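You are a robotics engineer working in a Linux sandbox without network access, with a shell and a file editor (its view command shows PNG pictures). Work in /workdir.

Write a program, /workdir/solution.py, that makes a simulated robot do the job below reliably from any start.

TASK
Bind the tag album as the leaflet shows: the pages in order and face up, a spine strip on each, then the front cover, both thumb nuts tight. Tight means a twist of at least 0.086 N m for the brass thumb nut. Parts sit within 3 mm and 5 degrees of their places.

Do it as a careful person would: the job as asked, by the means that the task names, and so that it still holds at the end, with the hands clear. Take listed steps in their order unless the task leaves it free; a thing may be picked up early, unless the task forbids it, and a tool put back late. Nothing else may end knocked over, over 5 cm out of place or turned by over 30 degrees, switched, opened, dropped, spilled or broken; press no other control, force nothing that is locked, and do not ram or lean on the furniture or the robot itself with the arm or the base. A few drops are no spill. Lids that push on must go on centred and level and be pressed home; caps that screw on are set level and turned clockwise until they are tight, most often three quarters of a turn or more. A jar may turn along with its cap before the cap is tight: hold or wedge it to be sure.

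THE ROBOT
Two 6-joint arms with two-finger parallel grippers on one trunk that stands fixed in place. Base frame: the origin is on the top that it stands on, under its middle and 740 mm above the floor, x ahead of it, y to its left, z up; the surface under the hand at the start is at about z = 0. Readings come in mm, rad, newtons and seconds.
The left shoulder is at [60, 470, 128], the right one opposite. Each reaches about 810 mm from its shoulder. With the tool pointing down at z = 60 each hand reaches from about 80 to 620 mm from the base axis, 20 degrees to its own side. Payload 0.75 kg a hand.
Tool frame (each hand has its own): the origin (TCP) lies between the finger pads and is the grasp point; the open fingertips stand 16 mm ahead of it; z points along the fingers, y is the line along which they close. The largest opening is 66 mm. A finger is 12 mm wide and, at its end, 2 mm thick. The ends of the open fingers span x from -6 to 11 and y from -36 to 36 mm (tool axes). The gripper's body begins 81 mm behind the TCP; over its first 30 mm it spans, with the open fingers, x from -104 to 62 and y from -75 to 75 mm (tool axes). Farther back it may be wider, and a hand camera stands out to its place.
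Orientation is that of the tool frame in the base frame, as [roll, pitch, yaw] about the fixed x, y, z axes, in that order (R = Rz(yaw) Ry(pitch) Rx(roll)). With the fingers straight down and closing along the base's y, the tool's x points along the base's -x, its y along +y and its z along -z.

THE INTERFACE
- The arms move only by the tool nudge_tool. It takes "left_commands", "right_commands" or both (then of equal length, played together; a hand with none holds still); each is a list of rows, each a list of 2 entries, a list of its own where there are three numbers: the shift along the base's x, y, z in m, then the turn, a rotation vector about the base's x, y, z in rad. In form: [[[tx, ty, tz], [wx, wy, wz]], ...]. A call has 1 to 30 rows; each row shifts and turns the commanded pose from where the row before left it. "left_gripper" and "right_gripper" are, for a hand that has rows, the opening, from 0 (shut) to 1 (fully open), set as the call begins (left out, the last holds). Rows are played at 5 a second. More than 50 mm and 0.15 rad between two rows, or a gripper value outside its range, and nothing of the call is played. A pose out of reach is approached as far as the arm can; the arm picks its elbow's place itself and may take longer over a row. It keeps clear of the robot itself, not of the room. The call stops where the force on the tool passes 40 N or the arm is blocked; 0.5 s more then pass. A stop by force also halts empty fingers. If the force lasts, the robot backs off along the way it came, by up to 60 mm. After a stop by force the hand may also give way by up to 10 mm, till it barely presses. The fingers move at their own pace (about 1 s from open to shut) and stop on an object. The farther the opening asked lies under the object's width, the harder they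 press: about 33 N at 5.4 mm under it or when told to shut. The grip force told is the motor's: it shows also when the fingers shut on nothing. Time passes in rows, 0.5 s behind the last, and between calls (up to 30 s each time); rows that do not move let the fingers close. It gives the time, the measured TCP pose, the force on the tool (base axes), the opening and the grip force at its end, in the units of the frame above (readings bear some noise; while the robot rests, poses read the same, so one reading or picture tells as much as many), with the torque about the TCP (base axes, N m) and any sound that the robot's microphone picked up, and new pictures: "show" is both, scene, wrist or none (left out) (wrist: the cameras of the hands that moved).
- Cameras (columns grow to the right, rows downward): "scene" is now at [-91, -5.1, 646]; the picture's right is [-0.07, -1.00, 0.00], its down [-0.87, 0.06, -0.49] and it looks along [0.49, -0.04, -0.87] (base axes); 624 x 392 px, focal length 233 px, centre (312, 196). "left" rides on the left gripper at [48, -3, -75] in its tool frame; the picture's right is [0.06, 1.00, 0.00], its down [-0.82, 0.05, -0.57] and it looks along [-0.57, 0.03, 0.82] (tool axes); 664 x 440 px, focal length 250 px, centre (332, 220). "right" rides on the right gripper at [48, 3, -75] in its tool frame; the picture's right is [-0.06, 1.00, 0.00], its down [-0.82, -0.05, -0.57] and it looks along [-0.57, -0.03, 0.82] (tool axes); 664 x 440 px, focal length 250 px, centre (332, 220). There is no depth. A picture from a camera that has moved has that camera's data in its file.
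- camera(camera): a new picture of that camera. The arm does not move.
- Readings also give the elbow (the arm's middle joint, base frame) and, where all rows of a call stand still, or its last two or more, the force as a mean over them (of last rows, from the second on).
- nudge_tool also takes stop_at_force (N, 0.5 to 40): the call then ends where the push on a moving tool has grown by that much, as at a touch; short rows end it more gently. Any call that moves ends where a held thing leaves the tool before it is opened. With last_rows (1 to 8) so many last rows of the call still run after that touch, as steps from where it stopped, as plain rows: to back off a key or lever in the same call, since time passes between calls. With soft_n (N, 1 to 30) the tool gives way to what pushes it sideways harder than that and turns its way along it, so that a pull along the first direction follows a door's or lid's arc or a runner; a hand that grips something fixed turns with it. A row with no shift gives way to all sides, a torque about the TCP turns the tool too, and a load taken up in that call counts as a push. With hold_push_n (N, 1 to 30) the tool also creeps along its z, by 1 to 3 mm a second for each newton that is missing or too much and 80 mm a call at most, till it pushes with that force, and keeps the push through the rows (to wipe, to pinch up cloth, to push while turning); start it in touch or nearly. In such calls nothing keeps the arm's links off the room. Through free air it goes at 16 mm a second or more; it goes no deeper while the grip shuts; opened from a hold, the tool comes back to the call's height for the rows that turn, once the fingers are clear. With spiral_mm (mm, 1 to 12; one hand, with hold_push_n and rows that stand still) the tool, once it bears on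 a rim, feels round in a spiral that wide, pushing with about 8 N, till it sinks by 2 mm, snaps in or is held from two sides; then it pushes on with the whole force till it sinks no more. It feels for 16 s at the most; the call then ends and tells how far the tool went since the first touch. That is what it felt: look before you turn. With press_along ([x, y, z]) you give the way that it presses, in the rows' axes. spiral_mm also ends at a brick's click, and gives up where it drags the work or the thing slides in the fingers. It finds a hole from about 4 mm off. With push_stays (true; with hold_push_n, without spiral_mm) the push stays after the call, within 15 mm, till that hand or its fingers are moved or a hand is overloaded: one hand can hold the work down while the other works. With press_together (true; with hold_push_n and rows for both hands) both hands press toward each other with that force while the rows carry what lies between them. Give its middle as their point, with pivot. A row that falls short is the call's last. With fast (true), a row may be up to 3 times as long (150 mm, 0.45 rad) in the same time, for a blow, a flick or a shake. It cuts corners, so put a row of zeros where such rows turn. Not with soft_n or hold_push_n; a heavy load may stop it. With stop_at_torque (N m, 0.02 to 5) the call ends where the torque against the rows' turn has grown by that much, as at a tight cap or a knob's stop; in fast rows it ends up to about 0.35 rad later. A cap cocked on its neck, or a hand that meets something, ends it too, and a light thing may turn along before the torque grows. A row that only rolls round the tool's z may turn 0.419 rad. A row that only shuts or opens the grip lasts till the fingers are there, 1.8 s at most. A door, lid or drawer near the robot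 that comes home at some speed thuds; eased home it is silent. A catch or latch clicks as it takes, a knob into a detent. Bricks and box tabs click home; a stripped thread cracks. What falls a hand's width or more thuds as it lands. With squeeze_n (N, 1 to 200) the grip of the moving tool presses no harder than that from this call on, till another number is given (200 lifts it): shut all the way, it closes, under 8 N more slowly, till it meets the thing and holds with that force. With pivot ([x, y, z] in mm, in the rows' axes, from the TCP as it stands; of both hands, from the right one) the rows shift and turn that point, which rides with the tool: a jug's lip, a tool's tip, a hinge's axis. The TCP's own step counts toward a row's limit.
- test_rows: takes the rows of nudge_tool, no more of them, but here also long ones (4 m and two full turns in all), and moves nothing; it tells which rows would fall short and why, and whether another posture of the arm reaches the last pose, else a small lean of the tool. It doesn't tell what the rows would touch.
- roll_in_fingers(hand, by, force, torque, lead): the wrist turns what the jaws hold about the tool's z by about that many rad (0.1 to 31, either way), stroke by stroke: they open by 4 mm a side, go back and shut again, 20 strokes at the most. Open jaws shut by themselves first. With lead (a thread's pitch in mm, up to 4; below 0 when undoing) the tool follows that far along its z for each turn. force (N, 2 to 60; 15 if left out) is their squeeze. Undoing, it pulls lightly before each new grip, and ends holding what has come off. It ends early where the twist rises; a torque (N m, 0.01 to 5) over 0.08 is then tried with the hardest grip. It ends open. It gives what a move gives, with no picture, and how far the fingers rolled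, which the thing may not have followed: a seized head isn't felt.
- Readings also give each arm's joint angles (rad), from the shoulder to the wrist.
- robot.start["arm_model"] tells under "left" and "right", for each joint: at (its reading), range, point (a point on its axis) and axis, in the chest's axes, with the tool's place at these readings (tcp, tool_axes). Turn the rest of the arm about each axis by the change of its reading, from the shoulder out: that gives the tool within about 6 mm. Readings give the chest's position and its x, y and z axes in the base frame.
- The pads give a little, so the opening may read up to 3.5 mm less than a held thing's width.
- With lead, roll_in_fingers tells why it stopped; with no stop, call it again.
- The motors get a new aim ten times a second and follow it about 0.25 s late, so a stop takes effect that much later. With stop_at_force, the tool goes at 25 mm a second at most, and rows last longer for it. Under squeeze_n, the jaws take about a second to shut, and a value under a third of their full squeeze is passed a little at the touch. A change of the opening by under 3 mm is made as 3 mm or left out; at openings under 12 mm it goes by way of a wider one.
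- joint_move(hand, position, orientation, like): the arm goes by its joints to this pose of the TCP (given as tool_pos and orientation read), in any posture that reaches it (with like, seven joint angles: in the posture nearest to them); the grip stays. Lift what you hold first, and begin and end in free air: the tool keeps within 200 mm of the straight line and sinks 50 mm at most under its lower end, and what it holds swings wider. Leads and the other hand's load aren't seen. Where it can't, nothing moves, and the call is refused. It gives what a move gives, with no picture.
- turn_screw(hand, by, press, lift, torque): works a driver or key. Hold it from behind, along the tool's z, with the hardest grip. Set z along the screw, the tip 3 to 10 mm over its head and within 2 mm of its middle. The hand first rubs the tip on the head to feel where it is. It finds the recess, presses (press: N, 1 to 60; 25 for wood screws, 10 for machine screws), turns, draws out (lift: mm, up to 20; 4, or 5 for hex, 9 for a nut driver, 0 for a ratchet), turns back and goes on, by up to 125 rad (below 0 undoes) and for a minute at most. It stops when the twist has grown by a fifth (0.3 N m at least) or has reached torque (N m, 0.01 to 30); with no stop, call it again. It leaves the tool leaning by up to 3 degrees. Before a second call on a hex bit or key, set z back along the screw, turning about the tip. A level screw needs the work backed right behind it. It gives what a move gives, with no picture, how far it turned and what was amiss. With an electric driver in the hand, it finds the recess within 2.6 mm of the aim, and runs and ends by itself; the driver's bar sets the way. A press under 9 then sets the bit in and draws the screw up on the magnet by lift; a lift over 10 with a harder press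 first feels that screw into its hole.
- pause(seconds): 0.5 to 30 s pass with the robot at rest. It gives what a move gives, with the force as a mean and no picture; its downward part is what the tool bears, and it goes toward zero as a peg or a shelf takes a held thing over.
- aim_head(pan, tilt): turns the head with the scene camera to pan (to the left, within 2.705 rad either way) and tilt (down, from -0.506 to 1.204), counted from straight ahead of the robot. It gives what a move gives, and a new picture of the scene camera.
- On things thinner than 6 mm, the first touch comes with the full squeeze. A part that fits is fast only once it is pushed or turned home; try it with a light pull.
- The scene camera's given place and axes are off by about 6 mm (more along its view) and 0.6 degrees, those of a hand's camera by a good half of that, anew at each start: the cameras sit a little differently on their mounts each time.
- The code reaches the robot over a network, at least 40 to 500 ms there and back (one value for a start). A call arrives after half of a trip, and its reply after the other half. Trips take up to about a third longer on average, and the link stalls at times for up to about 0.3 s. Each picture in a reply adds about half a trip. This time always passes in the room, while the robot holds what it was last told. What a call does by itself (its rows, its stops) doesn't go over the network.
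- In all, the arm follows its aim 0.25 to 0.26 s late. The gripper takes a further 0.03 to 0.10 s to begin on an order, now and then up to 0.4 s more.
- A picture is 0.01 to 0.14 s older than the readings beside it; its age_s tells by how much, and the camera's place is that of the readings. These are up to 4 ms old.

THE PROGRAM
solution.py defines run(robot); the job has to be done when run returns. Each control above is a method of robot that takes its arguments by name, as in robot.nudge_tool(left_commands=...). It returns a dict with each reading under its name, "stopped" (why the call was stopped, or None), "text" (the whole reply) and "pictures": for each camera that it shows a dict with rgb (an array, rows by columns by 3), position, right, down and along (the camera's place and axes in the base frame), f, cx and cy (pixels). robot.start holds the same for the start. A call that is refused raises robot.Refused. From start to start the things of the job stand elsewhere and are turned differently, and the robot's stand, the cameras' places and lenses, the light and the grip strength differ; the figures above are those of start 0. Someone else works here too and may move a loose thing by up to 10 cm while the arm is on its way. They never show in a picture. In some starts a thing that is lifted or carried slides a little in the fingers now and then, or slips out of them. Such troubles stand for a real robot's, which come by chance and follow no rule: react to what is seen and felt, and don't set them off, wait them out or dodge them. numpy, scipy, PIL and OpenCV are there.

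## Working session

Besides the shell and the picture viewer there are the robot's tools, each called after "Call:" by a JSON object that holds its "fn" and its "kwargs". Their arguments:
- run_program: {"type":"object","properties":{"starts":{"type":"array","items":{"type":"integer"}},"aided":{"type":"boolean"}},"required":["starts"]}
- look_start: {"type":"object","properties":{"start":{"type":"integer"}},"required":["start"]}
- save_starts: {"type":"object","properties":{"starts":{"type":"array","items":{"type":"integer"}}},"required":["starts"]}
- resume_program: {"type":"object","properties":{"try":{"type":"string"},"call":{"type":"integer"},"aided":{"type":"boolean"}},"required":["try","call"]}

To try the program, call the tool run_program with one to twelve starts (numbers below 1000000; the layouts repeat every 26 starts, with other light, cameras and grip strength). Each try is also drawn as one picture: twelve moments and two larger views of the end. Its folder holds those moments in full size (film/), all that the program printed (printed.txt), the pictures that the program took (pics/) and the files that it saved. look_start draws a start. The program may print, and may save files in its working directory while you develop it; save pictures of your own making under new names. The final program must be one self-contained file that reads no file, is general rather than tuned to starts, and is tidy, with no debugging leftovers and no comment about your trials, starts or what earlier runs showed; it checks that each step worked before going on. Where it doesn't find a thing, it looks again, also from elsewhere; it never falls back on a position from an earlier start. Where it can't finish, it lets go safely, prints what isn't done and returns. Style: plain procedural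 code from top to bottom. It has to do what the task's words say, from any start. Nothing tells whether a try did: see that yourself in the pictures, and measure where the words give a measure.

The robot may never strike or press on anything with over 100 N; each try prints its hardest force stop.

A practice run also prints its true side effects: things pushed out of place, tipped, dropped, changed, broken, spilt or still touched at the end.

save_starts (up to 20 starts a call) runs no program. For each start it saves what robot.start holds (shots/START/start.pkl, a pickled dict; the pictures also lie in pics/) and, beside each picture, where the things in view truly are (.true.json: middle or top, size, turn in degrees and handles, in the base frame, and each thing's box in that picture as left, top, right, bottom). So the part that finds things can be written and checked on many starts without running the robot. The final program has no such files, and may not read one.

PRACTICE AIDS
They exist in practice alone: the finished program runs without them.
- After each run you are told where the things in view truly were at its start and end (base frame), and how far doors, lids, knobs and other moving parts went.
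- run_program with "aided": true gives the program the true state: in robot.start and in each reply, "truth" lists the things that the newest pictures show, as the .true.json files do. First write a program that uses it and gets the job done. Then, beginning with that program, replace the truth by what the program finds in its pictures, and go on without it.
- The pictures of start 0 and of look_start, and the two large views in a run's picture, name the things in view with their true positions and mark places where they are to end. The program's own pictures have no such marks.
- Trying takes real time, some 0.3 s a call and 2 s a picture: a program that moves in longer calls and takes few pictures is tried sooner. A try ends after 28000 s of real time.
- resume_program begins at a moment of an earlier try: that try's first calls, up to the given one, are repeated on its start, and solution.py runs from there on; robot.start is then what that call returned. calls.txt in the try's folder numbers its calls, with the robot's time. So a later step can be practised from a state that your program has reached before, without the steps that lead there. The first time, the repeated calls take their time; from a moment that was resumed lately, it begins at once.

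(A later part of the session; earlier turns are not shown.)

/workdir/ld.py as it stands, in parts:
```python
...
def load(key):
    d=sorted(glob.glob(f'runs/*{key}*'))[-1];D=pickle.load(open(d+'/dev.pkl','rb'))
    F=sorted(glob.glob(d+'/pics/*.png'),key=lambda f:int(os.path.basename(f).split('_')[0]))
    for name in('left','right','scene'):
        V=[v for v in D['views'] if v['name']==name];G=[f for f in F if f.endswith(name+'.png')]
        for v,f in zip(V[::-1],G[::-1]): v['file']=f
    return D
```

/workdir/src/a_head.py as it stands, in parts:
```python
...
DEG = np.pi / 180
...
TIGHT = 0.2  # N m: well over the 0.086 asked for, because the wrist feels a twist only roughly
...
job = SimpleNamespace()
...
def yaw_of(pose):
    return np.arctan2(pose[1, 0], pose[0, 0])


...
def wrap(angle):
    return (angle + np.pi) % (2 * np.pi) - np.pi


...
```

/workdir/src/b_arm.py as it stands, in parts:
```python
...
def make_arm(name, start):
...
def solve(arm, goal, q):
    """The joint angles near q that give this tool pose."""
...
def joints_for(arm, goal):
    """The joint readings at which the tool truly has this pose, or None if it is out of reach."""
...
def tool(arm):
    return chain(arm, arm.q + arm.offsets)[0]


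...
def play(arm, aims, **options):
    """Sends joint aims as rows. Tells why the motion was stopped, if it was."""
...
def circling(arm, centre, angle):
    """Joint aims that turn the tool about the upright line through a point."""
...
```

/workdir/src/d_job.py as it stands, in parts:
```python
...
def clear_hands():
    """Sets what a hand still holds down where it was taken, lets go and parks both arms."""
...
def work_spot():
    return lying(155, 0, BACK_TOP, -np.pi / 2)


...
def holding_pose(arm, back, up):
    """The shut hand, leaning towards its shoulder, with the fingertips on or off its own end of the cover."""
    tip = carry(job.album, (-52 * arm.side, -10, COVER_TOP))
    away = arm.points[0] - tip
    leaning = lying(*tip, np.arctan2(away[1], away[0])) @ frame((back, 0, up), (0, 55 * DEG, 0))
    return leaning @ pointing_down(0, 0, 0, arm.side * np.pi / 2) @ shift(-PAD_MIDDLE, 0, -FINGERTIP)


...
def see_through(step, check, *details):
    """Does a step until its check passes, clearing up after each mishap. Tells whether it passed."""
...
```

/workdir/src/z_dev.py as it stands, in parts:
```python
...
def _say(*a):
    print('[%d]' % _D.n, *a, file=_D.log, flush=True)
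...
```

```bash
cd /workdir && sed -n 1,330p src/d_job.py
```

```text
# ---------------------------------------------------------------- finding things

def hide(view, shape, pose, height=0.0):
    """Takes the patch that a thing covers out of a picture."""
    corners = np.vstack([shape.points + (0, 0, height), shape.points - (0, 0, shape.thickness)])
    outline = cv2.convexHull(np.int32(np.round(project(view, carry(pose, corners)))))
    cv2.fillConvexPoly(view.clear, outline, 0)
    cv2.polylines(view.clear, [outline], True, 0, 3)


def measure(view, kind, rough, tilt=3):
    """The exact pose of a plate that lies about here, and how well it fits the picture."""
    shape, fits = job.shapes[kind], []
    for guess in [rough] if kind == "strip" else [rough, rough @ spin(np.pi)]:
        fits += [fit_shape(view, shape, guess, (8, 8, 10, tilt, tilt, 8), (14, 9, 6, 4, 3, 2, 2))]
        fits += [fit_shape(view, shape, guess @ shift(x), (8, 8, 2, 1, 1, 8), (6, 4, 3, 2, 2)) for x in (-6, 0, 6)]
    if kind == "back":
        fits = [(pose, min(share, fit_posts(view, pose, 4)[1].mean())) for pose, share in fits]
    return max(fits, key=lambda found: found[1])


def measure_nut(view, rough, spread=(3, 3, 8, 3, 3, 8)):
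    fits = [fit_shape(view, job.shapes["nut"], rough @ spin(turn * DEG), spread, (3, 2, 2, 2)) for turn in (-10, 0, 10)]
    return max(fits, key=lambda found: found[1])


def recognise(view, kind, near, reach, tilt=3):
    """The pose of a part of this kind within reach of a place, or None."""
    if kind == "nut":
        roughs = sorted(locate_bores(view, near, reach), key=lambda rough: apart(rough, near))
    else:
        roughs = locate(view, job.shapes[kind], near[:2, 3], (reach, reach), near[2, 3], 2)
    for rough in roughs:
        pose, share = measure_nut(view, rough) if kind == "nut" else measure(view, kind, rough, tilt)
        if share > 0.68 and kind == "nut":
            tops = NUT_HEIGHT + np.array([0, BOARD_TOP, BACK_TOP + COVER_TOP])
            top = tops[np.abs(pose[2, 3] - 2 - tops).argmin()]
            if abs(pose[2, 3] - 2 - top) < 4:
                pose = measure_nut(view, lying(*pose[:2, 3], top, yaw_of(pose)), (3, 3, 0.1, 1, 1, 8))[0]
        if share > 0.68:
            return pose
    return None


def grasp(arm, kind):
    """The tool's pose on a part, in the part's frame, with the camera towards the arm's shoulder."""
    tips = {"back": -6.0, "nut": -11.0}.get(kind, -LAYER - 1.7)
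    return pointing_down(0, 0, tips + FINGERTIP, 0 if arm.side > 0 else np.pi) @ shift(x=-PAD_MIDDLE)


def handy(arm, kind, pose):
    """Of the poses that are alike for a part's outline, the one that suits the wrist best."""
    count = job.shapes[kind].symmetry
    poses = [pose @ spin(2 * np.pi * k / count) for k in range(count)]
    if kind == "back":
        return max(poses, key=lambda each: (each @ grasp(arm, kind))[:2, 0] @ (1, 0.45 * arm.side))
    return min(poses, key=lambda each: abs(wrap(yaw_of(each) + np.pi / 2)))


def travel(arm, goal, **options):
    """Goes to a pose by way of a height that clears the posts."""
    here = tool(arm)
    stops = []
    if apart(goal, here) > 35:
        stops += [shift(z=82 - here[2, 3]) @ here] if here[2, 3] < 72 else []
        stops += [shift(z=82 - goal[2, 3]) @ goal] if goal[2, 3] < 72 else []
    go(arm, *stops, goal, **options)


def parking(arm):
    return pointing_down(290, 470 * arm.side, 170, -arm.side * np.pi / 2)


def park(*arms):
    for arm in arms:
        if length(gap(parking(arm), tool(arm))[:3]) > 30:
            travel(arm, parking(arm))


def other(arm):
    return job.arms[arm is job.arms[0]]


def arm_for(place):
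    """The arm on that side of the table, with the other one out of its way."""
    arm = job.arms[0 if place[1, 3] > 0 else 1]
    park(other(arm))
    return arm


def viewpoint(arm, kind, pose):
    above = max(55, 95 - pose[2, 3] - grasp(arm, kind)[2, 3])
    return levelled(pose) @ grasp(arm, kind) @ shift(job.shapes[kind].size[0] / 6.5, 0, -above)


def look_from(arm, pose):
    travel(arm, pose, **{arm.name + "_gripper": 1.0})
    if arm.opening < FULL_OPENING - 1:
        set_grip(arm, FULL_OPENING)
    return hand_view(arm)


def survey(kind, top):
    """Places where the head's camera sees something like this part."""
    park(*job.arms)
    view = scene_view()
    if job.album is not None and kind not in ["back"] + ORDER[:job.bound:2]:
        hide(view, job.shapes["back"], job.album, 30)
    places = locate(view, job.shapes[kind], (260, 0), (180, 540), top, 3)
    return [lying(min(place[0, 3], 400), place[1, 3], top, -np.pi / 2) for place in places]


def sweep(kind, top):
    """Places all over the table, to be looked at with the hands' cameras."""
    spots = (170, 40), (170, 170), (200, 300), (270, 430), (360, 430), (340, 300), (340, 170), (340, 40)
    return [lying(x, y * side, top, -np.pi / 2) for side in (-1, 1) for x, y in spots]


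def inspect(arm, kind, place):
    """Looks for a part round a place, and once more from straight above it if it lies elsewhere."""
    for _ in range(3):
        above = viewpoint(arm, kind, handy(arm, kind, place))
        if joints_for(arm, above) is None:
            return None
        view = look_from(arm, above)
        for post in job.turned:
            hide(view, job.shapes["nut"], nut_place(post))
        pose = recognise(view, kind, place, 130)
        if pose is None:
            return None
        turned = abs(wrap(yaw_of(handy(arm, kind, pose)) - yaw_of(handy(arm, kind, place))))
        if apart(pose, place) < 16 and (turned < 15 * DEG or kind == "nut"):
            break
        place = pose
    return pose


def find(kind, top=None):
    """A part of this kind, its top at about this height, and the arm to take it with."""
    for places in (lambda kind, top: job.places.get(kind, []), survey, sweep):
        for place in places(kind, top or job.shapes[kind].top):
            arm = arm_for(place)
            pose = inspect(arm, kind, place)
            if pose is not None:
                job.places[kind] = [pose]
                return arm, pose
    raise Trouble(f"the {kind} is not to be seen")


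# ---------------------------------------------------------------- calibration

def check_camera(arm):
    """Over the bare table: learns its colour, and from the fingers where the camera truly sits."""
    view = look_from(arm, pointing_down(170, 70 * arm.side, 140, -arm.side * np.pi / 2))
    arm.table_tone = bare_table_tone(view)
    view.tone -= arm.table_tone
    view.rgb = np.minimum(view.rgb, 110)
    view.clear[3:-3, 3:-3] = 1
    pose, share = fit(view, tool(arm), lambda eye: finger_edges(arm.opening), "black", (3, 3, 3, 0.15, 0.15, 0.15),
                      (20, 14, 10, 7, 5, 3, 2, 2))
    if share > 0.5:
        arm.mount = inverse(pose) @ view.pose


def fit_offsets():
    """Finds the joints' offsets that make all sightings of the back agree and show it flat on the table."""
    def errors(offsets):
        result = [offsets / (4 * DEG)]
        for group in job.sightings:
            poses = [chain(arm, q + offsets.reshape(2, 6)[(arm.side < 0) * 1])[0] @ seen for arm, q, seen in group]
            flat = np.array([(*pose[:2, 3] / 0.4, yaw_of(inverse(poses[0]) @ pose) / (0.25 * DEG)) for pose in poses])
            result += [(flat - flat.mean(axis=0)).ravel()]
            result += [(*pose[2, :2] / (0.4 * DEG), (pose[2, 3] - BACK_TOP) / 0.6) for pose in poses]
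            result += [(pose - chain(arm, q)[0] @ seen)[:2, 3] / 40 for pose, (arm, q, seen) in zip(poses, group)]
        return np.concatenate(result)

    start = np.concatenate([arm.offsets for arm in job.arms])
    offsets = least_squares(errors, start, loss="soft_l1", x_scale=0.01).x
    for arm, part in zip(job.arms, offsets.reshape(2, 6)):
        arm.offsets = part


def calibrate(arm, place, group):
    """Looks at the back from several sides. Gives its pose, or None if it isn't there."""
    looks = 0
    for x, y, z in ((15, 0, 60), (0, 45, 30), (0, -45, 30), (25, 0, 110), (0, 0, 0)):
        above = viewpoint(arm, "back", handy(arm, "back", place)) @ shift(x, y, -z)
        if joints_for(arm, above) is None:
            continue
        pose = recognise(look_from(arm, above), "back", place, 130 if looks == 0 else 25, tilt=6)
        if pose is None:
            if looks == 0:
                return None
            continue
        seen = inverse(tool(arm)) @ pose
        if not group:
            job.sightings.append(group)
        group.append((arm, arm.q, seen))
        fit_offsets()
        place, looks = levelled(tool(arm) @ seen), looks + 1
    return place if looks > 2 else None


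# ---------------------------------------------------------------- taking and letting go

def holding(arm):
    return arm.load is not None and abs(arm.opening - job.shapes[arm.load.kind].size[1] + 1) < 4


def pick(arm, kind, pose):
    """Takes a part and lifts it. Gives its pose in the tool's frame."""
    pose = levelled(pose) if tilt_of(pose) < 3 * DEG else pose
    goal = pose @ grasp(arm, kind)
    opening = min(FULL_OPENING, job.shapes[kind].size[1] + 15)
    go(arm, shift(z=24) @ goal, pace=15, **{arm.name + "_gripper": opening / FULL_OPENING})
    descend(arm, goal, within=0.5 if kind == "nut" else 1.2)
    set_grip(arm, 0, squeeze=18)
    held = inverse(tool(arm)) @ pose
    arm.load = SimpleNamespace(kind=kind, source=goal)
    if holding(arm):
        go(arm, shift(z=max(35, 82 - goal[2, 3])) @ goal, pace=15)
    if not holding(arm):
        raise Trouble(f"the {kind} is not in the hand")
    turn = yaw_of(held)  # the jaws have centred the part and turned it along them
    return shift(y=-held[1, 3]) @ spin(np.round(turn / np.pi) * np.pi - turn) @ held


def look_in_hand(arm, kind, held):
    """Measures how a part sits in the fingers. Gives that and the picture, with the part hidden."""
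    shape = job.shapes[kind]
    view = hand_view(arm)
    if kind == "nut":
        rough = (locate_bores(view, tool(arm) @ held, 8) + [tool(arm) @ held])[0]
        pose, share = measure_nut(view, rough, (3, 1, 1, 3, 5, 8))
    else:
        pose, share = fit_shape(view, shape, tool(arm) @ held, (4, 1, 3, 3, 5, 2), (12, 8, 5, 3, 2, 2))
    if share < 0.4 or not holding(arm):
        raise Trouble(f"the {kind} is not seen in the hand")
    hide(view, shape, pose)
    return inverse(tool(arm)) @ pose, view


def release(arm):
    set_grip(arm, arm.opening + 10.5)
    arm.load = None
    go(arm, shift(z=max(20, 82 - tool(arm)[2, 3])) @ tool(arm), pace=12)


def clear_hands():
    """Sets what a hand still holds down where it was taken, lets go and parks both arms."""
    for arm in job.arms:
        if holding(arm):
            travel(arm, shift(z=25) @ arm.load.source)
            descend(arm, arm.load.source, within=2, gate=0)
        if arm.upright is None and tool(arm)[2, 3] < 90:
            release(arm)
        arm.load = None
    park(*[arm for arm in job.arms if arm.upright is None])
    for arm in job.arms:
        if arm.upright is not None:
            stop_holding(arm)


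# ---------------------------------------------------------------- the album's place

def work_spot():
    return lying(155, 0, BACK_TOP, -np.pi / 2)


def seat(kind, level):
    """Where a plate lies when it is bound, in the album's frame."""
    return shift(0, POSTS[0, 1] if kind == "strip" else 0, LAYER * (level + 1))


def fetch_album(arm, pose):
    """Carries the album's back, with whatever is on it, to where both arms reach it."""
    facing = handy(arm, "back", pose)
    goal = work_spot() @ inverse(pick(arm, "back", facing) @ inverse(facing) @ pose)
    halfway = shift(210 - goal[0, 3], -goal[1, 3], 82 - goal[2, 3]) @ goal
    go(arm, halfway, shift(z=25) @ goal)
    descend(arm, goal, within=3, gate=0)
    release(arm)


def set_up_album():
    """Calibrates both arms and sets the album's back down between them."""
    for arm in job.arms:
        swing(arm, tool(arm), arm.q)
        park(arm)
    for arm in job.arms:
        check_camera(arm)
        park(arm)
    arm, pose = find("back")
    pose = calibrate(arm, pose, [])
    if pose is None:
        raise Trouble("the album's back is not to be seen")
    fetch_album(arm, pose)
    pose, group = work_spot(), []
    for each in (arm, other(arm)):
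        park(other(each))
        pose = calibrate(each, pose, group)
        if pose is None:
            raise Trouble("the album's back is not to be seen")
    job.album = pose


def posts_seen(seen):
    return seen.min() > 0.3 and seen.max() > 0.7


def look_at_album(arm):
    """Brings the album's pose up to date. Gives the picture and the pose in it, or None if it is not there."""
    park(other(arm))
    view = look_from(arm, viewpoint(arm, "cover", job.album @ shift(0, 8, 20)))
    if job.bound < len(ORDER):
        album, seen = fit_posts(view, job.album, 6, twist=2)
        found = posts_seen(seen)
    else:
        cover = seat("cover", job.bound - 1)
        pose, share = fit_shape(view, job.shapes["cover"], job.album @ cover, (6, 6, 1, 1, 1, 4), (14, 9, 6, 4, 3, 2))
        album, found = pose @ inverse(cover), share > 0.55
    if not found:
        return None
    job.album = lying(*album[:2, 3], BACK_TOP, yaw_of(album))
    return view, album


def regain_album():
```

```bash
cd /workdir && sed -n 330,600p src/d_job.py; cat src/z_dev.py; cat mk.sh mkexp.py sm.sh src/e5.py
```

```text
def regain_album():
    """Looks for the album if it is not where it was, and brings it back if it has been moved."""
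    if look_at_album(arm_for(job.album)) is None:
        level = (job.bound - 1) // 2 * 2
        kind = ORDER[level] if level >= 0 else "back"
        job.places[kind] = [job.album @ seat(kind, max(level, -1))]
        try:
            arm, pose = find(kind, job.places[kind][0][2, 3])
        except Trouble:
            return
        job.album = lying(*pose[:2, 3], BACK_TOP, yaw_of(pose))
    off = gap(work_spot(), job.album)
    if length(off[:2]) > 18 or abs(off[5]) > 12 * DEG:
        fetch_album(arm_for(job.album), job.album)
        job.album = work_spot()
        regain_album()


# ---------------------------------------------------------------- pages, strips and cover

def bind(kind, level):
    """Takes a plate, brings its holes down over the posts and lets it go just above the stack."""
    def over(bottom, aside=(0, 0)):
        return job.album @ shift(*aside, bottom - LAYER * level) @ seat(kind, level) @ inverse(held)

    arm, pose = find(kind)
    held = pick(arm, kind, handy(arm, kind, pose))
    job.places[kind].insert(0, job.album @ seat(kind, level))
    aside = (-18 * arm.side, -15) if kind == "strip" else (-10 * arm.side, -22)
    travel(arm, over(POST_HEIGHT + 26, aside))
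    for _ in range(4):
        descend(arm, over(POST_HEIGHT + 12, aside), within=1.5, gate=3)
        held, view = look_in_hand(arm, kind, held)
        album, seen = fit_posts(view, job.album, 5)
        if not posts_seen(seen):
            raise Trouble("the posts are not where they were")
        job.album = album
        middle = carry(held @ inverse(seat(kind, level)), (*POSTS.mean(axis=0), LAYER * level))
        go(arm, over(POST_HEIGHT + 14), pace=8)
        descend(arm, over(POST_HEIGHT - 4.5), middle, within=0.5, gate=10)
        held, view = look_in_hand(arm, kind, held)
        holes = carry(inverse(job.album) @ tool(arm) @ held @ inverse(seat(kind, level)),
                      np.c_[POSTS, [LAYER * level] * 2])
        if holes[:, 2].max() < POST_HEIGHT - 2:
            break
        go(arm, shift(z=20) @ tool(arm), over(POST_HEIGHT + 22, aside), pace=8)
    else:
        raise Trouble(f"the {kind} does not go onto the posts")
    tips = (inverse(held) @ shift(z=FINGERTIP))[2, 3] + LAYER
    descend(arm, over(LAYER * level - tips + (1.2 if kind == "strip" else 0)), middle, within=2, gate=0)
    release(arm)


def nearest_arm():
    return min(job.arms, key=lambda arm: apart(tool(arm), job.album))


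def is_bound(kind, level):
    """Tells whether a plate lies in its place. One that hangs on the posts is pressed down first."""
    arm = nearest_arm()
    for _ in range(3):
        sight = look_at_album(arm)
        if sight is None:
            return False
        place = sight[1] @ seat(kind, level)
        pose, share = max((fit_shape(sight[0], job.shapes[kind], place @ shift(z=z), (1, 1, 4, 4, 2, 1), (8, 5, 3, 2, 2))
                           for z in (0, 7, 14)), key=lambda found: found[1])
        off = gap(inverse(place) @ pose, np.eye(4))
        if share < 0.55 or length(off[:2]) > 3.5 or abs(off[5]) > 3 * DEG:
            return False
        if off[2] < 2.2 and length(off[3:5]) < 3 * DEG:
            job.bound = level + 1
            job.places[kind] = job.places[kind][-1:]
            return True
        spine = job.album @ shift(*POSTS.mean(axis=0), LAYER * (level + 1)) @ grasp(arm, kind)
        go(arm, shift(z=max(0, off[2]) + 22) @ spine, pace=15, **{arm.name + "_gripper": 0.0})
        descend(arm, spine, within=2, gate=0)
        go(arm, shift(z=82 - spine[2, 3]) @ spine, pace=15)
    return False


# ---------------------------------------------------------------- thumb nuts

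def nut_place(post):
    """Where the nut on a post is after the turns that it has had."""
    foot = POST_HEIGHT - NUT_SINKS - PITCH * job.turned.get(post, 0) / (2 * np.pi)
    return levelled(job.album) @ shift(*POSTS[post], max(foot, COVER_TOP + 0.5) + NUT_HEIGHT)


def see_nut(view, near):
    """The pose of the nut that stands about here, or None."""
    for rough in sorted(locate_bores(view, near, 15), key=lambda rough: apart(rough, near)):
        pose, share = measure_nut(view, rough, (3, 3, 0.1, 0.5, 0.5, 8))
        if share > 0.5:
            return levelled(pose)
    return None


def set_nut(post):
    """Takes a thumb nut and stands it on the end of a post."""
    def over(height, aside=0):
        foot = job.album @ pointing_down(POSTS[post, 0] + aside, POSTS[post, 1], height, np.pi * (arm.side < 0))
        return foot @ frame(-carry(held, (0, 0, -NUT_HEIGHT)))

    arm, pose = find("nut")
    held = pick(arm, "nut", handy(arm, "nut", pose))
    job.places["nut"].insert(0, job.album @ shift(*POSTS[post], COVER_TOP + NUT_HEIGHT))
    travel(arm, over(POST_HEIGHT + 26, 25 * arm.side))
    for _ in range(4):
        descend(arm, over(POST_HEIGHT + 10, 25 * arm.side), within=1.5, gate=3)
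        held, view = look_in_hand(arm, "nut", held)
        album, seen = fit_posts(view, job.album, 5, sure=0.1, bare=np.arange(2) == post)
        if seen.max() < 0.5:
            raise Trouble("the post is not where it was")
        job.album = album
        go(arm, over(POST_HEIGHT + 14), pace=8)
        arm.load.source = over(POST_HEIGHT - NUT_SINKS)  # once the thread has caught, the album hangs on the nut
        descend(arm, arm.load.source, carry(held, (0, 0, -NUT_HEIGHT)), within=0.5, gate=10)
        if tool(arm)[2, 3] - arm.load.source[2, 3] < NUT_SINKS - 0.4:
            return release(arm)
        go(arm, shift(z=16) @ tool(arm), over(POST_HEIGHT + 20, 25 * arm.side), pace=8)
    raise Trouble("the nut does not go onto its post")


def nut_is_set(post):
    sight = look_at_album(nearest_arm())
    nut = None if sight is None else see_nut(sight[0], nut_place(post))
    if nut is None or apart(nut, nut_place(post)) > 3.5:
        return False
    job.turned[post] = 0.0
    job.places["nut"] = job.places["nut"][-1:]
    return True


def holding_pose(arm, back, up):
    """The shut hand, leaning towards its shoulder, with the fingertips on or off its own end of the cover."""
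    tip = carry(job.album, (-52 * arm.side, -10, COVER_TOP))
    away = arm.points[0] - tip
    leaning = lying(*tip, np.arctan2(away[1], away[0])) @ frame((back, 0, up), (0, 55 * DEG, 0))
    return leaning @ pointing_down(0, 0, 0, arm.side * np.pi / 2) @ shift(-PAD_MIDDLE, 0, -FINGERTIP)


def hold_down(arm):
    """Presses on the cover so that the album does not turn with a nut."""
    tips = np.array((PAD_MIDDLE, 0, FINGERTIP))
    park(*job.arms)
    set_grip(arm, 0, squeeze=10)
    arm.upright = arm.q
    swing(arm, holding_pose(arm, 70, 70), np.array([1.3 * arm.side, 0.2, 2.4, 0, -0.5, -1.57 * arm.side]))
    go(arm, holding_pose(arm, 0, 22), pace=15)
    descend(arm, holding_pose(arm, 0, 6), tips, within=2.5, gate=3)
    for _ in range(12):
        miss = miss_at(arm, holding_pose(arm, 0, 0), tips)
        if job.reply[arm.name + "_ft_force"][2] > 11 and miss[2] > -5:
            break
        step_down(arm, miss, tips, 2, 3)


def stop_holding(arm):
    if tool(arm)[2, 3] < 100:
        go(arm, shift(z=30) @ tool(arm), holding_pose(arm, 70, 70), pace=15)
    swing(arm, parking(arm), arm.upright)
    arm.upright = None


def grip_nut(arm, post, nut, most):
    """Centres the fingers on a nut, across two of its teeth and at most at this yaw, and shuts them."""
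    point = np.array((PAD_MIDDLE, 0, 8))
    for _ in range(4):
        nut = see_nut(hand_view(arm), lying(*nut[:2, 3], nut_place(post)[2, 3], yaw_of(nut)))
        if nut is None:
            raise Trouble("the nut is not to be seen on its post")
        yaw = most - (most - yaw_of(nut)) % (30 * DEG)
        goal = pointing_down(*nut[:2, 3], nut[2, 3] - 9.8 + FINGERTIP, yaw) @ shift(x=-PAD_MIDDLE)
        if tool(arm)[2, 3] > goal[2, 3] + 10:
            go(arm, shift(z=tool(arm)[2, 3] - goal[2, 3]) @ goal)
            descend(arm, goal, point, within=1.5, gate=16)
            continue
        start = tool(arm)
        for _ in range(5):
            miss = miss_at(arm, goal, point)
            if length(miss[:2]) < 1.4 and abs(miss[2]) < 1.4 and abs(miss[5]) < 4 * DEG:
                break
            step_down(arm, miss, point, -0.7 * miss[2] * (abs(miss[2]) > 1), 1.0)
        if apart(start, tool(arm)) < 4:
            break
    relax(arm)
    set_grip(arm, 0)
    if abs(arm.opening - job.shapes["nut"].size[1] + 1) > 2.5:
        raise Trouble("the nut is not between the fingers")
    return nut


def tighten(post):
    """Screws a nut down, stroke by stroke, while the other hand holds the album."""
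    arm, holder = job.arms[post], job.arms[1 - post]
    hold_down(holder)
    pressing = holder.aim
    first = (62.5 + 27.5 * arm.side) * DEG  # between this yaw and 125 degrees less the hands clear each other
    nut = nut_place(post)
    travel(arm, pointing_down(*nut[:2, 3], 88, first - 5 * DEG), **{arm.name + "_gripper": 40 / FULL_OPENING})
    stops = 0
    for _ in range(36):
        nut = grip_nut(arm, post, nut, first)
        before = arm.q[5]
        aims = circling(arm, nut[:3, 3], wrap(first - 125 * DEG - yaw_of(tool(arm)) - np.pi))
        stopped = play(arm, aims + aims[-1:], stop_at_torque=TIGHT)
        job.turned[post] += arm.q[5] - before
        if stopped:
            move(holder, [pressing])
        stops = stops + 1 if stopped and "torque" in stopped and (stops == 0 or arm.q[5] - before < 0.7) else 0
        set_grip(arm, 38)
        if stops == 2:
            job.tight.add(post)
            return clear_hands()
        move(arm, circling(arm, nut[:3, 3], wrap(first - 5 * DEG - yaw_of(tool(arm)) - np.pi)))
    raise Trouble("the nut does not get tight")


def nut_is_tight(post):
    sight = look_at_album(job.arms[post])
    nut = None if sight is None else see_nut(sight[0], nut_place(post))
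    return post in job.tight and nut is not None and apart(nut, nut_place(post)) < 3.5


# ---------------------------------------------------------------- the job

def see_through(step, check, *details):
    """Does a step until its check passes, clearing up after each mishap. Tells whether it passed."""
    for attempt in range(7):
        try:
            if attempt > 0:
                clear_hands()
                if job.album is not None:
                    regain_album()
                if check(*details):
                    return True
            step(*details)
            if check(*details):
                return True
        except (Trouble, job.robot.Refused) as trouble:
            print(f"trying again: {trouble}")
    return False


def setup(robot):
    job.robot, job.shapes = robot, make_shapes()
    job.arms = [make_arm(name, robot.start) for name in ("left", "right")]
    job.places, job.sightings = {}, []
    job.album, job.bound, job.turned, job.tight = None, 0, {}, set()


def run(robot):
    setup(robot)
    note(robot.aim_head(pan=0, tilt=1.0))
    steps = [("setting out the back", set_up_album, lambda: job.album is not None)]
    steps += [(f"binding the {kind} (layer {level + 1})", bind, is_bound, kind, level) for level, kind in enumerate(ORDER)]
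    for post, side in ((1, "right"), (0, "left")):
        steps += [(f"setting on the {side} nut", set_nut, nut_is_set, post),
                  (f"tightening the {side} nut", tighten, nut_is_tight, post)]
    while steps and see_through(*steps[0][1:]):
        steps.pop(0)
    cleared = see_through(clear_hands, lambda: True)
    if steps or not cleared:
        print("Not done: " + ", ".join([step[0] for step in steps] + ["clearing the hands"] * (not cleared)))
    else:
        print("The album is bound and both nuts are tight.")


# ================================================================ development only
import pickle as _pk, traceback as _tb, sys as _sys
np.set_printoptions(precision=2, suppress=True, linewidth=200)
_D = SimpleNamespace(n=0, views=[], states={}, log=open('dev.txt', 'w'))
def _say(*a):
    print('[%d]' % _D.n, *a, file=_D.log, flush=True)
def _pz(p):
    return None if p is None else '(%.1f %.1f %.1f | %.2f %.2f %.2f)' % (*p[:3, 3], *Rotation.from_matrix(p[:3, :3]).as_euler('xyz', degrees=True))
def _fmt(v):
    if isinstance(v, np.ndarray) and v.shape == (4, 4): return _pz(v)
    if isinstance(v, SimpleNamespace): return getattr(v, 'name', 'obj')
    if isinstance(v, (tuple, list)): return '[' + ' '.join(map(_fmt, v[:6])) + ']'
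    if isinstance(v, float): return '%.2f' % v
    return 'fn' if callable(v) else str(v)
def _state():
    return _pk.dumps(dict(job={k: v for k, v in vars(job).items() if k not in ('robot', 'shapes', 'reply')}))
class _Robot:
    def __init__(s, r): s._r = r; s.start = r.start; s.Refused = r.Refused
    def __getattr__(s, k):
        f = getattr(s._r, k)
        def g(*a, **o):
            _D.n += 1
            r = f(*a, **o)
            if k not in ('nudge_tool', 'camera', 'joint_move') or r.get('stopped'): _say(k, {x: y for x, y in o.items() if 'commands' not in x}, r.get('stopped'), r['text'].split('time_s')[0][:400])
            _watch(r)
            if k == 'nudge_tool' and not r.get('stopped') and not r['text'].startswith('time_s'): _say('NOTE', r['text'].split('time_s')[0][:300])
            for l in r['text'].split('\n'):
                if 'sound' in l or 'heard' in l: _say('SOUND', l)
            return r
        return g
def _wrap(name, show=None):
    f = globals().get(name)
    if f is None: return
    def g(*a, **o):
        if name in ('bind', 'set_nut', 'tighten', 'set_up_album', 'regain_album'): _D.states[_D.n] = _state(); _say('==', name, _fmt(a))
        try: r = f(*a, **o)
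        except Trouble as e:
            _say(name, 'TROUBLE', e); raise
        if show: show(r, *a, **o)
        return r
    globals()[name] = g
def _show_view(v, arm=None):
    v.n = _D.n; v.fits = []
    _D.views.append(dict(n=_D.n, name=arm.name if arm else 'scene', pose=v.pose, f=v.f, centre=v.centre, fits=v.fits, tone=arm and arm.table_tone, opening=arm and arm.opening, tool=arm and tool(arm), q=arm and arm.q))
def _show_fit(r, view, guess, edges, colour, spread, reaches):
    pts = edges(carry(inverse(r[0]), view.pose[:3, 3]))[0]
    px = project(view, carry(r[0], pts))
    view.fits.append(dict(pose=r[0], share=r[1], guess=guess, colour=str(colour), px=px, shown=sample(view.clear, px[None])[0] > .99))
    d = gap(inverse(guess) @ r[0], np.eye(4))
    if _sys._getframe(3).f_code.co_name not in ('measure', 'measure_nut', '<listcomp>'): _say('  fit', colour, '%.2f' % r[1], d[:3], d[3:] / DEG)
_wrap('hand_view', _show_view); _wrap('scene_view', _show_view); _wrap('fit', _show_fit)
_wrap('measure', lambda r, v, k, *a, **o: _say('  measure', k, _fmt(r)))
_wrap('measure_nut', lambda r, *a, **o: _say('  nut', _fmt(r)))
_wrap('fit_offsets', lambda r: _say('  offsets', np.concatenate([a.offsets for a in job.arms]) / DEG))
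_wrap('check_camera', lambda r, a: _say('mount', a.name, _pz(a.mount), a.table_tone))
_wrap('look_in_hand', lambda r, a, k, h: _say('  held', k, _pz(r[0]), 'opening', a.opening, 'grip', job.reply[a.name + '_finger_force']))
_wrap('descend', lambda r, a, g, point=(0, 0, 0), **o: _say('  descend', r, 'z %.1f' % g[2, 3], miss_at(a, g, point)[:3], miss_at(a, g, point)[3:] / DEG, 'F', job.reply[a.name + '_ft_force']))
def _show_posts(r, view, album, *a, **o):
    px = np.vstack([project(view, carry(r[0], post_edges(p, carry(inverse(r[0]), view.pose[:3, 3]))[0])) for p in POSTS])
    view.fits.append(dict(pose=r[0], share=r[1].mean(), guess=album, colour='posts', px=px, shown=np.ones(len(px), bool)))
    d = gap(inverse(album) @ r[0], np.eye(4))
    if r[1].max() > .4: _say('  posts', r[1], d[:3], '%.2f' % (d[5] / DEG))
_wrap('fit_posts', _show_posts)
_D.steps = []
_wrap('step_down', lambda r, a, miss, point, drop, within: _D.steps.append(dict(n=_D.n, arm=a.name, within=within, drop=drop, z=tool(a)[2, 3], miss=miss, aim=a.aim, q=a.q, sag=a.sag, lean=a.lean)))
_wrap('survey', lambda r, k, top: _say('survey', k, [tuple(int(x) for x in p[:2, 3]) for p in r]))
for _n in ('bind', 'set_nut', 'tighten', 'set_up_album', 'regain_album', 'clear_hands', 'pick', 'find'): _wrap(_n)
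for _n in ('is_bound', 'nut_is_set', 'nut_is_tight'): _wrap(_n, lambda r, *a: _say('CHECK', a, r, _pz(job.album)))
_wrap('hold_down', lambda r, a: _say('hold', job.reply[a.name + '_ft_force'], miss_at(a, holding_pose(a, 0, 0), (3, 0, 16))[:3]))
_wrap('grip_nut', lambda r, a, post, *x: (_say('  grip %.1f' % job.turned[post], _pz(inverse(tool(a)) @ r), 'z %.1f' % tool(a)[2, 3], a.opening, _pz(r), job.reply[other(a).name + '_ft_force']), _truth('back', 'nut')))
_set_grip = set_grip
def set_grip(arm, opening, squeeze=200):
    if squeeze == 18 and 'truth' in job.reply:
        hand_view(arm)
        t = min((t for t in job.reply['truth'] if 'board' not in t['name']), key=lambda t: length(np.array(t['centre'][:2]) - tool(arm)[:2, 3]))
        _say('   before grip', t['name'], t['centre'], t['yaw'], _pz(tool(arm)))
    _set_grip(arm, opening, squeeze)
    if squeeze == 18: _say('   opening', arm.opening)
_D.seen = {}
def _watch(r):
    for t in r.get('truth', []):
        if 'strip' in t['name'] or 'nut' in t['name']: continue
        old = _D.seen.get(t['name']); _D.seen[t['name']] = t
        if old and length(np.subtract(old['centre'], t['centre'])) > 8 and not any(a.load for a in job.arms) and t['centre'][0] > 190: _say('MOVED', t['name'], old['centre'], old['yaw'], t['centre'], t['yaw'], t.get('tilt'))
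_run = run
def _restore(robot, blob):
    setup(robot); vars(job).update(_pk.loads(blob)['job']); note(robot.start)
    job.places = {k: v if isinstance(v, list) else [v] for k, v in job.places.items()}
    for a in job.arms:
        a.load, a.upright = getattr(a, 'load', None), getattr(a, 'upright', None)
        t = a.table_tone
        if len(t) == 3: a.table_tone = np.array([t[0], t[1], t[0] + t[1], t[2]])
def run(robot):
    try: (globals().get('_experiment') or _run)(_Robot(robot))
    except Exception:
        _say(_tb.format_exc()); print(_tb.format_exc()[-120:])
    finally:
        _D.states[_D.n] = _state()
        _pk.dump(dict(steps=_D.steps, views=_D.views, states=_D.states), open('dev.pkl', 'wb'))

def _mark(label=''):
    _D.states[_D.n] = _state(); _say('== mark', label)
def _truth(*keys):
    for t in job.reply.get('truth', []):
        if any(k in str(t.get('name')) for k in keys) and abs(t['centre'][1]) < 120: _say('   truth', t['name'][:11], t.get('centre'), t.get('yaw'), t.get('tilt'), t.get('foot_top_z'))

def _short(r, name):
    return ' | '.join(l for l in r['text'].split('\n') if not l.startswith(('left' if name == 'right' else 'right', 'chest', 'head', name + '_elbow', name + '_orient', name + '_tool')))
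#!/bin/bash
# mk.sh [extra]: development build; mk.sh final: the clean file
cd /workdir
if [ "$1" = final ]; then cat src/a_head.py src/b_arm.py src/c_eye.py src/d_job.py > solution.py
else cat src/a_head.py src/b_arm.py src/c_eye.py src/d_job.py src/z_dev.py $1 > solution.py; fi
python3 -c "import ast;ast.parse(open('/workdir/solution.py').read())"
import sys,base64,zlib,subprocess,pickle,glob
# mkexp.py RUNKEY CALL file.py : dev build that restores the job's state of that call and runs file's _go(robot)
d=sorted(glob.glob(f'runs/*{sys.argv[1]}*'))[-1];D=pickle.load(open(d+'/dev.pkl','rb'))
n=int(sys.argv[2]);blob=base64.b64encode(zlib.compress(D['states'][n])).decode()
open('/tmp/extra.py','w').write(open(sys.argv[3]).read()+f'''
def _experiment(robot):
    import base64, zlib
    _D.n = {n}
    _restore(robot, zlib.decompress(base64.b64decode("{blob}")))
    _go(robot)
''')
subprocess.run(['./mk.sh','/tmp/extra.py']);print(d)
#!/bin/bash
# sm.sh N: digest of the last N runs
for d in $(ls -d runs/* | tail -$1); do echo "## $d $(tail -1 $d/calls.txt | cut -d' ' -f1-3) | $(tail -1 $d/printed.txt | cut -c1-150)"; grep "TROUBLE\|MOVED\|NOTE\|SOUND\|) False\|stopped\|Error" $d/dev.txt | grep -v "\] \(bind\|set_nut\|tighten\|set_up_album\) TROUBLE xx\|torque grew" | cut -c1-170 | head -${2:-12}; done
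def _go(robot):
    job.bound = 9
    for post in (1, 0):
        _say(see_through(set_nut, nut_is_set, post))
        _say(see_through(tighten, nut_is_tight, post))
    clear_hands()
```

```bash
cd /workdir && cat off.py ld.py sh.py; grep -n "== \|hold\|TROUBLE" runs/029_start0/dev.txt | tail -40
```

```text
import pickle,json,glob,sys,os
from PIL import Image
exec(open('src/a_head.py').read()+open('src/b_arm.py').read()+open('src/c_eye.py').read()+open('src/d_job.py').read())
np.set_printoptions(precision=2,suppress=True,linewidth=170)
SH=job.shapes=make_shapes()
def sview(p):
    axes=np.transpose([p['right'],p['down'],p['along']])
    v=make_view(p,frame(p['position'],Rotation.from_matrix(axes).as_rotvec()),np.zeros(4));v.tone-=bare_table_tone(v);return v
NAMES={'album back with two posts':'back','black spine strip':'strip','album front cover':'cover','brass thumb nut':'nut','teal tag page':'teal page','cream tag page':'cream page','red tag page':'red page','blue tag page':'blue page'}
from ld import load
def t4(t): return t if len(t)==4 else np.array([t[0],t[1],t[0]+t[1],t[2]])
def hview(v,mask=True):
    p=dict(rgb=np.array(Image.open(v['file']).convert('RGB')),f=v['f'],cx=v['centre'][0]+.5,cy=v['centre'][1]+.5)
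    arm=SimpleNamespace(name='x',aim=None,table_tone=t4(v['tone']),mount=inverse(v['tool'])@v['pose'],opening=v['opening'])
    global play,tool
    p0,t0=play,tool;play=lambda *a,**o:None;tool=lambda a:v['tool'];job.reply=dict(pictures=dict(x=p))
    try: return hand_view(arm)
    finally: play,tool=p0,t0
def tiles(ims,cols,out='pics/m.png'):
    ims=list(ims)
    while len(ims)%cols: ims.append(ims[0]*0)
    Image.fromarray(np.vstack([np.hstack(ims[i:i+cols]) for i in range(0,len(ims),cols)]).astype(np.uint8)).save(out)
def crop(view,c,r,s,pts=(),txt=''):
    M=np.array([[s,0,r*s-c[0]*s],[0,s,r*s-c[1]*s]]);im=np.clip(cv2.warpAffine(view.rgb,M,(2*r*s,2*r*s),flags=cv2.INTER_CUBIC),0,255).astype(np.uint8)
    for p in pts: cv2.circle(im,tuple(np.round((M@[*p,1])*8).astype(int).tolist()),8,(0,0,255),-1,cv2.LINE_AA,3)
    cv2.putText(im,txt,(2,11),0,.4,(0,255,0));return im
import pickle,glob,os
def load(key):
    d=sorted(glob.glob(f'runs/*{key}*'))[-1];D=pickle.load(open(d+'/dev.pkl','rb'))
    F=sorted(glob.glob(d+'/pics/*.png'),key=lambda f:int(os.path.basename(f).split('_')[0]))
    for name in('left','right','scene'):
        V=[v for v in D['views'] if v['name']==name];G=[f for f in F if f.endswith(name+'.png')]
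        for v,f in zip(V[::-1],G[::-1]): v['file']=f
    return D
import sys,pickle,glob,cv2,numpy as np
# sh.py RUN n,n,n [scale] [cols] [crop]: pictures with the fitted models drawn in
from ld import load
D=load(sys.argv[1])
ns=[int(x) for x in sys.argv[2].split(',')];s=float(sys.argv[3]) if len(sys.argv)>3 else 1;cols=int(sys.argv[4]) if len(sys.argv)>4 else 2
crop=[int(x) for x in sys.argv[5].split(',')] if len(sys.argv)>5 else [0,0,664,440]
ims=[]
for v in D['views']:
    if v['n'] not in ns: continue
    im=cv2.imread(v['file']);im=cv2.copyMakeBorder(im,0,440-im.shape[0],0,664-im.shape[1],0)
    im=cv2.resize(im[crop[1]:crop[3],crop[0]:crop[2]],None,fx=s,fy=s,interpolation=cv2.INTER_CUBIC)
    best={}
    for f in v['fits']:
        if f['share']>=best.get(f['colour'],dict(share=-1))['share']: best[f['colour']]=f
    for f in best.values():
        for p,o in zip(f['px'],f['shown']):
            if o: cv2.circle(im,tuple(np.round(((p-crop[:2]+.5)*s-.5)*8).astype(int).tolist()),5,(255,0,255) if f['colour']=='posts' else (0,255,0),-1,cv2.LINE_AA,3)
    cv2.putText(im,str(v['n'])+' '+' '.join('%s %.2f'%(c,f['share']) for c,f in best.items()),(3,12),0,.45,(255,255,0));ims.append(im)
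while len(ims)%cols: ims.append(ims[0]*0)
cv2.imwrite('pics/m.png',np.vstack([np.hstack(ims[i:i+cols]) for i in range(0,len(ims),cols)]))
198:[268] == regain_album []
205:[275] == bind [strip 1]
224:[321] == bind [cream page 2]
243:[361] == bind [strip 3]
262:[401] == bind [red page 4]
286:[457] == bind [strip 5]
305:[497] == bind [blue page 6]
324:[540] == bind [strip 7]
350:[601] == bind [cover 8]
369:[640] == set_nut [1]
386:[685] == tighten [1]
388:[701] hold [0.1, 0.5, 12.0] [-1.4   1.23 -1.21]
486:[895] == set_nut [0]
501:[947] == tighten [0]
502:[951] hold_down TROUBLE the right hand cannot reach [144. -69.  67.]
503:[951] tighten TROUBLE the right hand cannot reach [144. -69.  67.]
504:[952] == regain_album []
509:[960] == tighten [0]
510:[964] hold_down TROUBLE the right hand cannot reach [144. -69.  67.]
511:[964] tighten TROUBLE the right hand cannot reach [144. -69.  67.]
512:[965] == regain_album []
517:[973] == tighten [0]
518:[977] hold_down TROUBLE the right hand cannot reach [144. -68.  67.]
519:[977] tighten TROUBLE the right hand cannot reach [144. -68.  67.]
520:[978] == regain_album []
525:[986] == tighten [0]
526:[990] hold_down TROUBLE the right hand cannot reach [144. -68.  67.]
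527:[990] tighten TROUBLE the right hand cannot reach [144. -68.  67.]
528:[991] == regain_album []
533:[999] == tighten [0]
534:[1003] hold_down TROUBLE the right hand cannot reach [145. -68.  67.]
535:[1003] tighten TROUBLE the right hand cannot reach [145. -68.  67.]
536:[1004] == regain_album []
541:[1012] == tighten [0]
542:[1016] hold_down TROUBLE the right hand cannot reach [144. -68.  67.]
543:[1016] tighten TROUBLE the right hand cannot reach [144. -68.  67.]
544:[1017] == regain_album []
549:[1025] == tighten [0]
550:[1029] hold_down TROUBLE the right hand cannot reach [145. -68.  67.]
551:[1029] tighten TROUBLE the right hand cannot reach [145. -68.  67.]
```

```bash
cd /workdir && python3 - <<'E'
import pickle,json
s=pickle.load(open('shots/0/start.pkl','rb'))
for k,v in s['arm_model'].items():
    print(k)
    for kk,vv in v.items(): print('  ',kk,vv)
E
```

```text
left
   at [1.12853, 0.83287, 0.0, 0.32323, 0.00122, 2.01097, 1.11945]
   range [[-3.05433, 3.05433], [-1.81514, 1.22173], [0.0, 0.0], [0.03491, 3.10669], [-3.05433, 3.05433], [-1.8326, 2.19911], [-3.05433, 3.05433]]
   point [[60.0, 470.0, -48.0], [60.0, 470.0, 0.0], [60.0, 470.0, 0.0], [172.2, 233.2, 157.8], [250.5, 67.8, 238.4], [289.7, -15.0, 278.7], [288.4, -12.6, 174.0]]
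   axis [[0.0, 0.0, -1.0], [0.9038, 0.428, 0.0], [0.0, 0.0, 0.0], [0.9038, 0.428, 0.0], [-0.3917, 0.8271, -0.4029], [0.904, 0.4276, -0.0011], [0.0119, -0.0226, 0.9997]]
   slides [False, False, False, False, False, False, False]
   tcp [287.4, -10.4, 79.0]
   tool_axes [[-0.9999, 0.0086, 0.0113], [0.0088, 0.9997, 0.0225], [-0.0111, 0.0226, -0.9997]]
right
   at [0.31887, -0.02932, 0.0, 1.47044, 0.00035, 1.72159, 0.31678]
   range [[-3.05433, 3.05433], [-1.81514, 1.22173], [0.0, 0.0], [0.03491, 3.10669], [-3.05433, 3.05433], [-1.8326, 2.19911], [-3.05433, 3.05433]]
   point [[60.0, -470.0, -48.0], [60.0, -470.0, 0.0], [60.0, -470.0, 0.0], [108.1, -454.1, 301.7], [296.5, -391.9, 327.5], [390.6, -360.8, 340.5], [388.5, -361.5, 235.8]]
   axis [[0.0, 0.0, 1.0], [-0.3136, 0.9496, 0.0], [0.0, 0.0, 0.0], [-0.3136, 0.9496, 0.0], [0.9416, 0.3109, 0.1295], [-0.3136, 0.9496, 0.0003], [-0.02, -0.0063, -0.9998]]
   slides [False, False, False, False, False, False, False]
   tcp [386.7, -362.1, 140.8]
   tool_axes [[-0.9998, -0.0013, 0.0192], [-0.0014, 1.0, -0.0063], [-0.0192, -0.0063, -0.9998]]
```

```bash
cd /workdir && python3 - <<'E'
import re
s=open('src/d_job.py').read()
s=s.replace("np.array([1.3 * arm.side, 0.2, 2.4, 0, -0.5, -1.57 * arm.side])","np.array([1.3, 0.2, 2.4, 0, -0.5, -1.57])")
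s=s.replace("""        before = arm.q[5]
        aims = circling(arm, nut[:3, 3], wrap(first - 125 * DEG - yaw_of(tool(arm)) - np.pi))
        stopped = play(arm, aims + aims[-1:], stop_at_torque=TIGHT)
        job.turned[post] += arm.q[5] - before
""","""        before = yaw_of(tool(arm))
        aims = circling(arm, nut[:3, 3], wrap(first - 125 * DEG - before - np.pi))
        stopped = play(arm, aims + aims[-1:], stop_at_torque=TIGHT)
        turned = wrap(before - yaw_of(tool(arm)))
        job.turned[post] += turned
""").replace("(stops == 0 or arm.q[5] - before < 0.7)","(stops == 0 or turned < 0.7)")
open('src/d_job.py','w').write(s)
E
python3 - <<'E'
exec(open('off.py').read())
s=pickle.load(open('shots/0/start.pkl','rb'))
job.arms=[make_arm(n,s) for n in('left','right')];job.album=work_spot()
for a in job.arms:
    like=np.array([1.3, 0.2, 2.4, 0, -0.5, -1.57])
    for b,u in((70,70),(0,22),(0,0)):
        a.q=solve(a,holding_pose(a,b,u),like);print(a.name,a.q,joints_for(a,holding_pose(a,b,u)))
E
python3 mkexp.py 029_start0 947 /dev/stdin <<'E'
def _go(robot):
    _say(see_through(tighten, nut_is_tight, 0))
    clear_hands()
E
sed -n 945,950p runs/029_start0/calls.txt | cut -c1-100
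```

```text
left [ 1.39 -0.34  2.64  0.12 -0.12 -1.68] [ 1.39 -0.34  2.64  0.12 -0.12 -1.68]
left [ 1.38  0.05  2.47  0.03 -0.33 -1.6 ] [ 1.38  0.05  2.47  0.03 -0.33 -1.6 ]
left [ 1.38  0.13  2.48  0.03 -0.43 -1.59] [ 1.38  0.13  2.48  0.03 -0.43 -1.59]
right [ 1.39 -0.34  2.64  0.12 -0.12 -1.68] [ 1.39 -0.34  2.64  0.12 -0.12 -1.68]
right [ 1.38  0.05  2.47  0.03 -0.33 -1.6 ] [ 1.38  0.05  2.47  0.03 -0.33 -1.6 ]
right [ 1.38  0.13  2.48  0.03 -0.43 -1.59] [ 1.38  0.13  2.48  0.03 -0.43 -1.59]
runs/029_start0
945 1793.9 s nudge_tool
946 1796.1 s nudge_tool
947 1797.0 s nudge_tool
948 1804.0 s nudge_tool
949 1804.9 s nudge_tool
950 1811.1 s nudge_tool
```

```bash
cd /workdir && python3 sh.py 029_start1 185,187 1 2; grep -n "^\[18[3-9]\]" runs/029_start1/dev.txt | head -30; grep -n "mount" runs/029_start*/dev.txt
```

```text
149:[183] survey cream page [(314, 369), (164, 513), (236, 402), (239, -6)]
150:[185]   measure cream page [(329.7 362.8 16.3 | 0.07 0.98 -99.18) 0.95]
151:[187]   measure cream page [(358.8 389.4 31.3 | 3.27 5.56 -98.66) 0.30]
152:[187]   measure cream page [(199.7 392.4 14.6 | -1.31 -2.56 7.12) 0.12]
153:[187]   measure cream page [(261.0 283.1 24.9 | -0.10 -0.96 -122.26) 0.20]
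154:[187]   measure cream page [(462.6 374.0 15.6 | 0.10 0.09 81.78) 0.06]
155:[189]   measure cream page [(372.5 433.7 17.1 | 1.75 -0.10 36.90) 0.19]
156:[189]   measure cream page [(243.5 450.0 23.2 | -3.31 -0.49 171.70) 0.28]
157:[189]   measure cream page [(230.4 403.5 17.8 | 0.40 0.41 159.05) 0.20]
158:[189]   measure cream page [(338.6 274.6 27.3 | -4.04 3.86 112.52) 0.34]
159:[189]   measure cream page [(197.8 313.0 12.9 | 0.69 1.73 57.16) 0.09]
runs/029_start0/dev.txt:4:[9] mount left (48.3 -2.7 -78.0 | -35.17 0.15 86.60) [ 0.07 -0.1  -0.03  5.09]
runs/029_start0/dev.txt:6:[12] mount right (48.7 1.7 -72.6 | -35.05 -0.06 93.54) [ 0.07 -0.11 -0.03  5.32]
runs/029_start0/dev.txt:477:[877] nudge_tool {'stop_at_torque': 0.2} stopped in row 5 (right hand): the torque grew by the amount asked; the commanded pose is now the measured one 
runs/029_start0/dev.txt:482:[885] nudge_tool {'stop_at_torque': 0.2} stopped in row 4 (right hand): the torque grew by the amount asked; the commanded pose is now the measured one 
runs/029_start1/dev.txt:4:[9] mount left (48.3 -4.4 -78.5 | -35.14 0.17 86.40) [ 0.08 -0.12 -0.04  5.24]
runs/029_start1/dev.txt:6:[12] mount right (45.0 1.3 -72.0 | -35.15 -0.20 93.48) [ 0.08 -0.13 -0.05  5.42]
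runs/029_start2/dev.txt:4:[9] mount left (53.4 -0.2 -80.2 | -35.09 0.06 86.52) [ 0.08 -0.22 -0.14  4.96]
runs/029_start2/dev.txt:6:[12] mount right (43.9 2.6 -72.0 | -35.08 0.00 93.57) [ 0.11 -0.14 -0.03  5.26]
runs/029_start2/dev.txt:515:[878] nudge_tool {'stop_at_torque': 0.2} stopped in row 9 (right hand): the torque grew by the amount asked; the commanded pose is now the measured one 
runs/029_start2/dev.txt:541:[930] nudge_tool {'stop_at_torque': 0.2} stopped in row 15 (right hand): the torque grew by the amount asked; the commanded pose is now the measured one 
runs/029_start2/dev.txt:553:[951] nudge_tool {'stop_at_torque': 0.2} stopped in row 11 (right hand): the torque grew by the amount asked; the commanded pose is now the measured one 
runs/029_start2/dev.txt:567:[982] nudge_tool {'stop_at_torque': 0.2} stopped in row 7 (right hand): the torque grew by the amount asked; the commanded pose is now the measured one 
runs/029_start2/dev.txt:572:[992] nudge_tool {'stop_at_torque': 0.2} stopped in row 13 (right hand): the torque grew by the amount asked; the commanded pose is now the measured one 
runs/029_start2/dev.txt:578:[1003] nudge_tool {'stop_at_torque': 0.2} stopped in row 7 (right hand): the torque grew by the amount asked; the commanded pose is now the measured one 
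runs/029_start2/dev.txt:583:[1013] nudge_tool {'stop_at_torque': 0.2} stopped in row 12 (right hand): the torque grew by the amount asked; the commanded pose is now the measured one 
runs/029_start2/dev.txt:593:[1032] nudge_tool {'stop_at_torque': 0.2} stopped in row 11 (right hand): the torque grew by the amount asked; the commanded pose is now the measured one 
runs/029_start2/dev.txt:626:[1124] nudge_tool {'stop_at_torque': 0.2} stopped in row 3 (right hand): the torque grew by the amount asked; the commanded pose is now the measured one 
runs/029_start2/dev.txt:636:[1143] nudge_tool {'stop_at_torque': 0.2} stopped in row 14 (right hand): the torque grew by the amount asked; the commanded pose is now the measured one 
runs/029_start2/dev.txt:642:[1156] nudge_tool {'stop_at_torque': 0.2} stopped in row 7 (right hand): the torque grew by the amount asked; the commanded pose is now the measured one 
runs/029_start4/dev.txt:4:[7] mount left (49.8 -1.7 -68.6 | -35.05 0.28 86.76) [ 0.1  -0.12 -0.03  5.15]
runs/029_start4/dev.txt:6:[10] mount right (45.1 2.9 -74.0 | -35.12 -0.09 93.51) [ 0.07 -0.09 -0.03  5.5 ]
```

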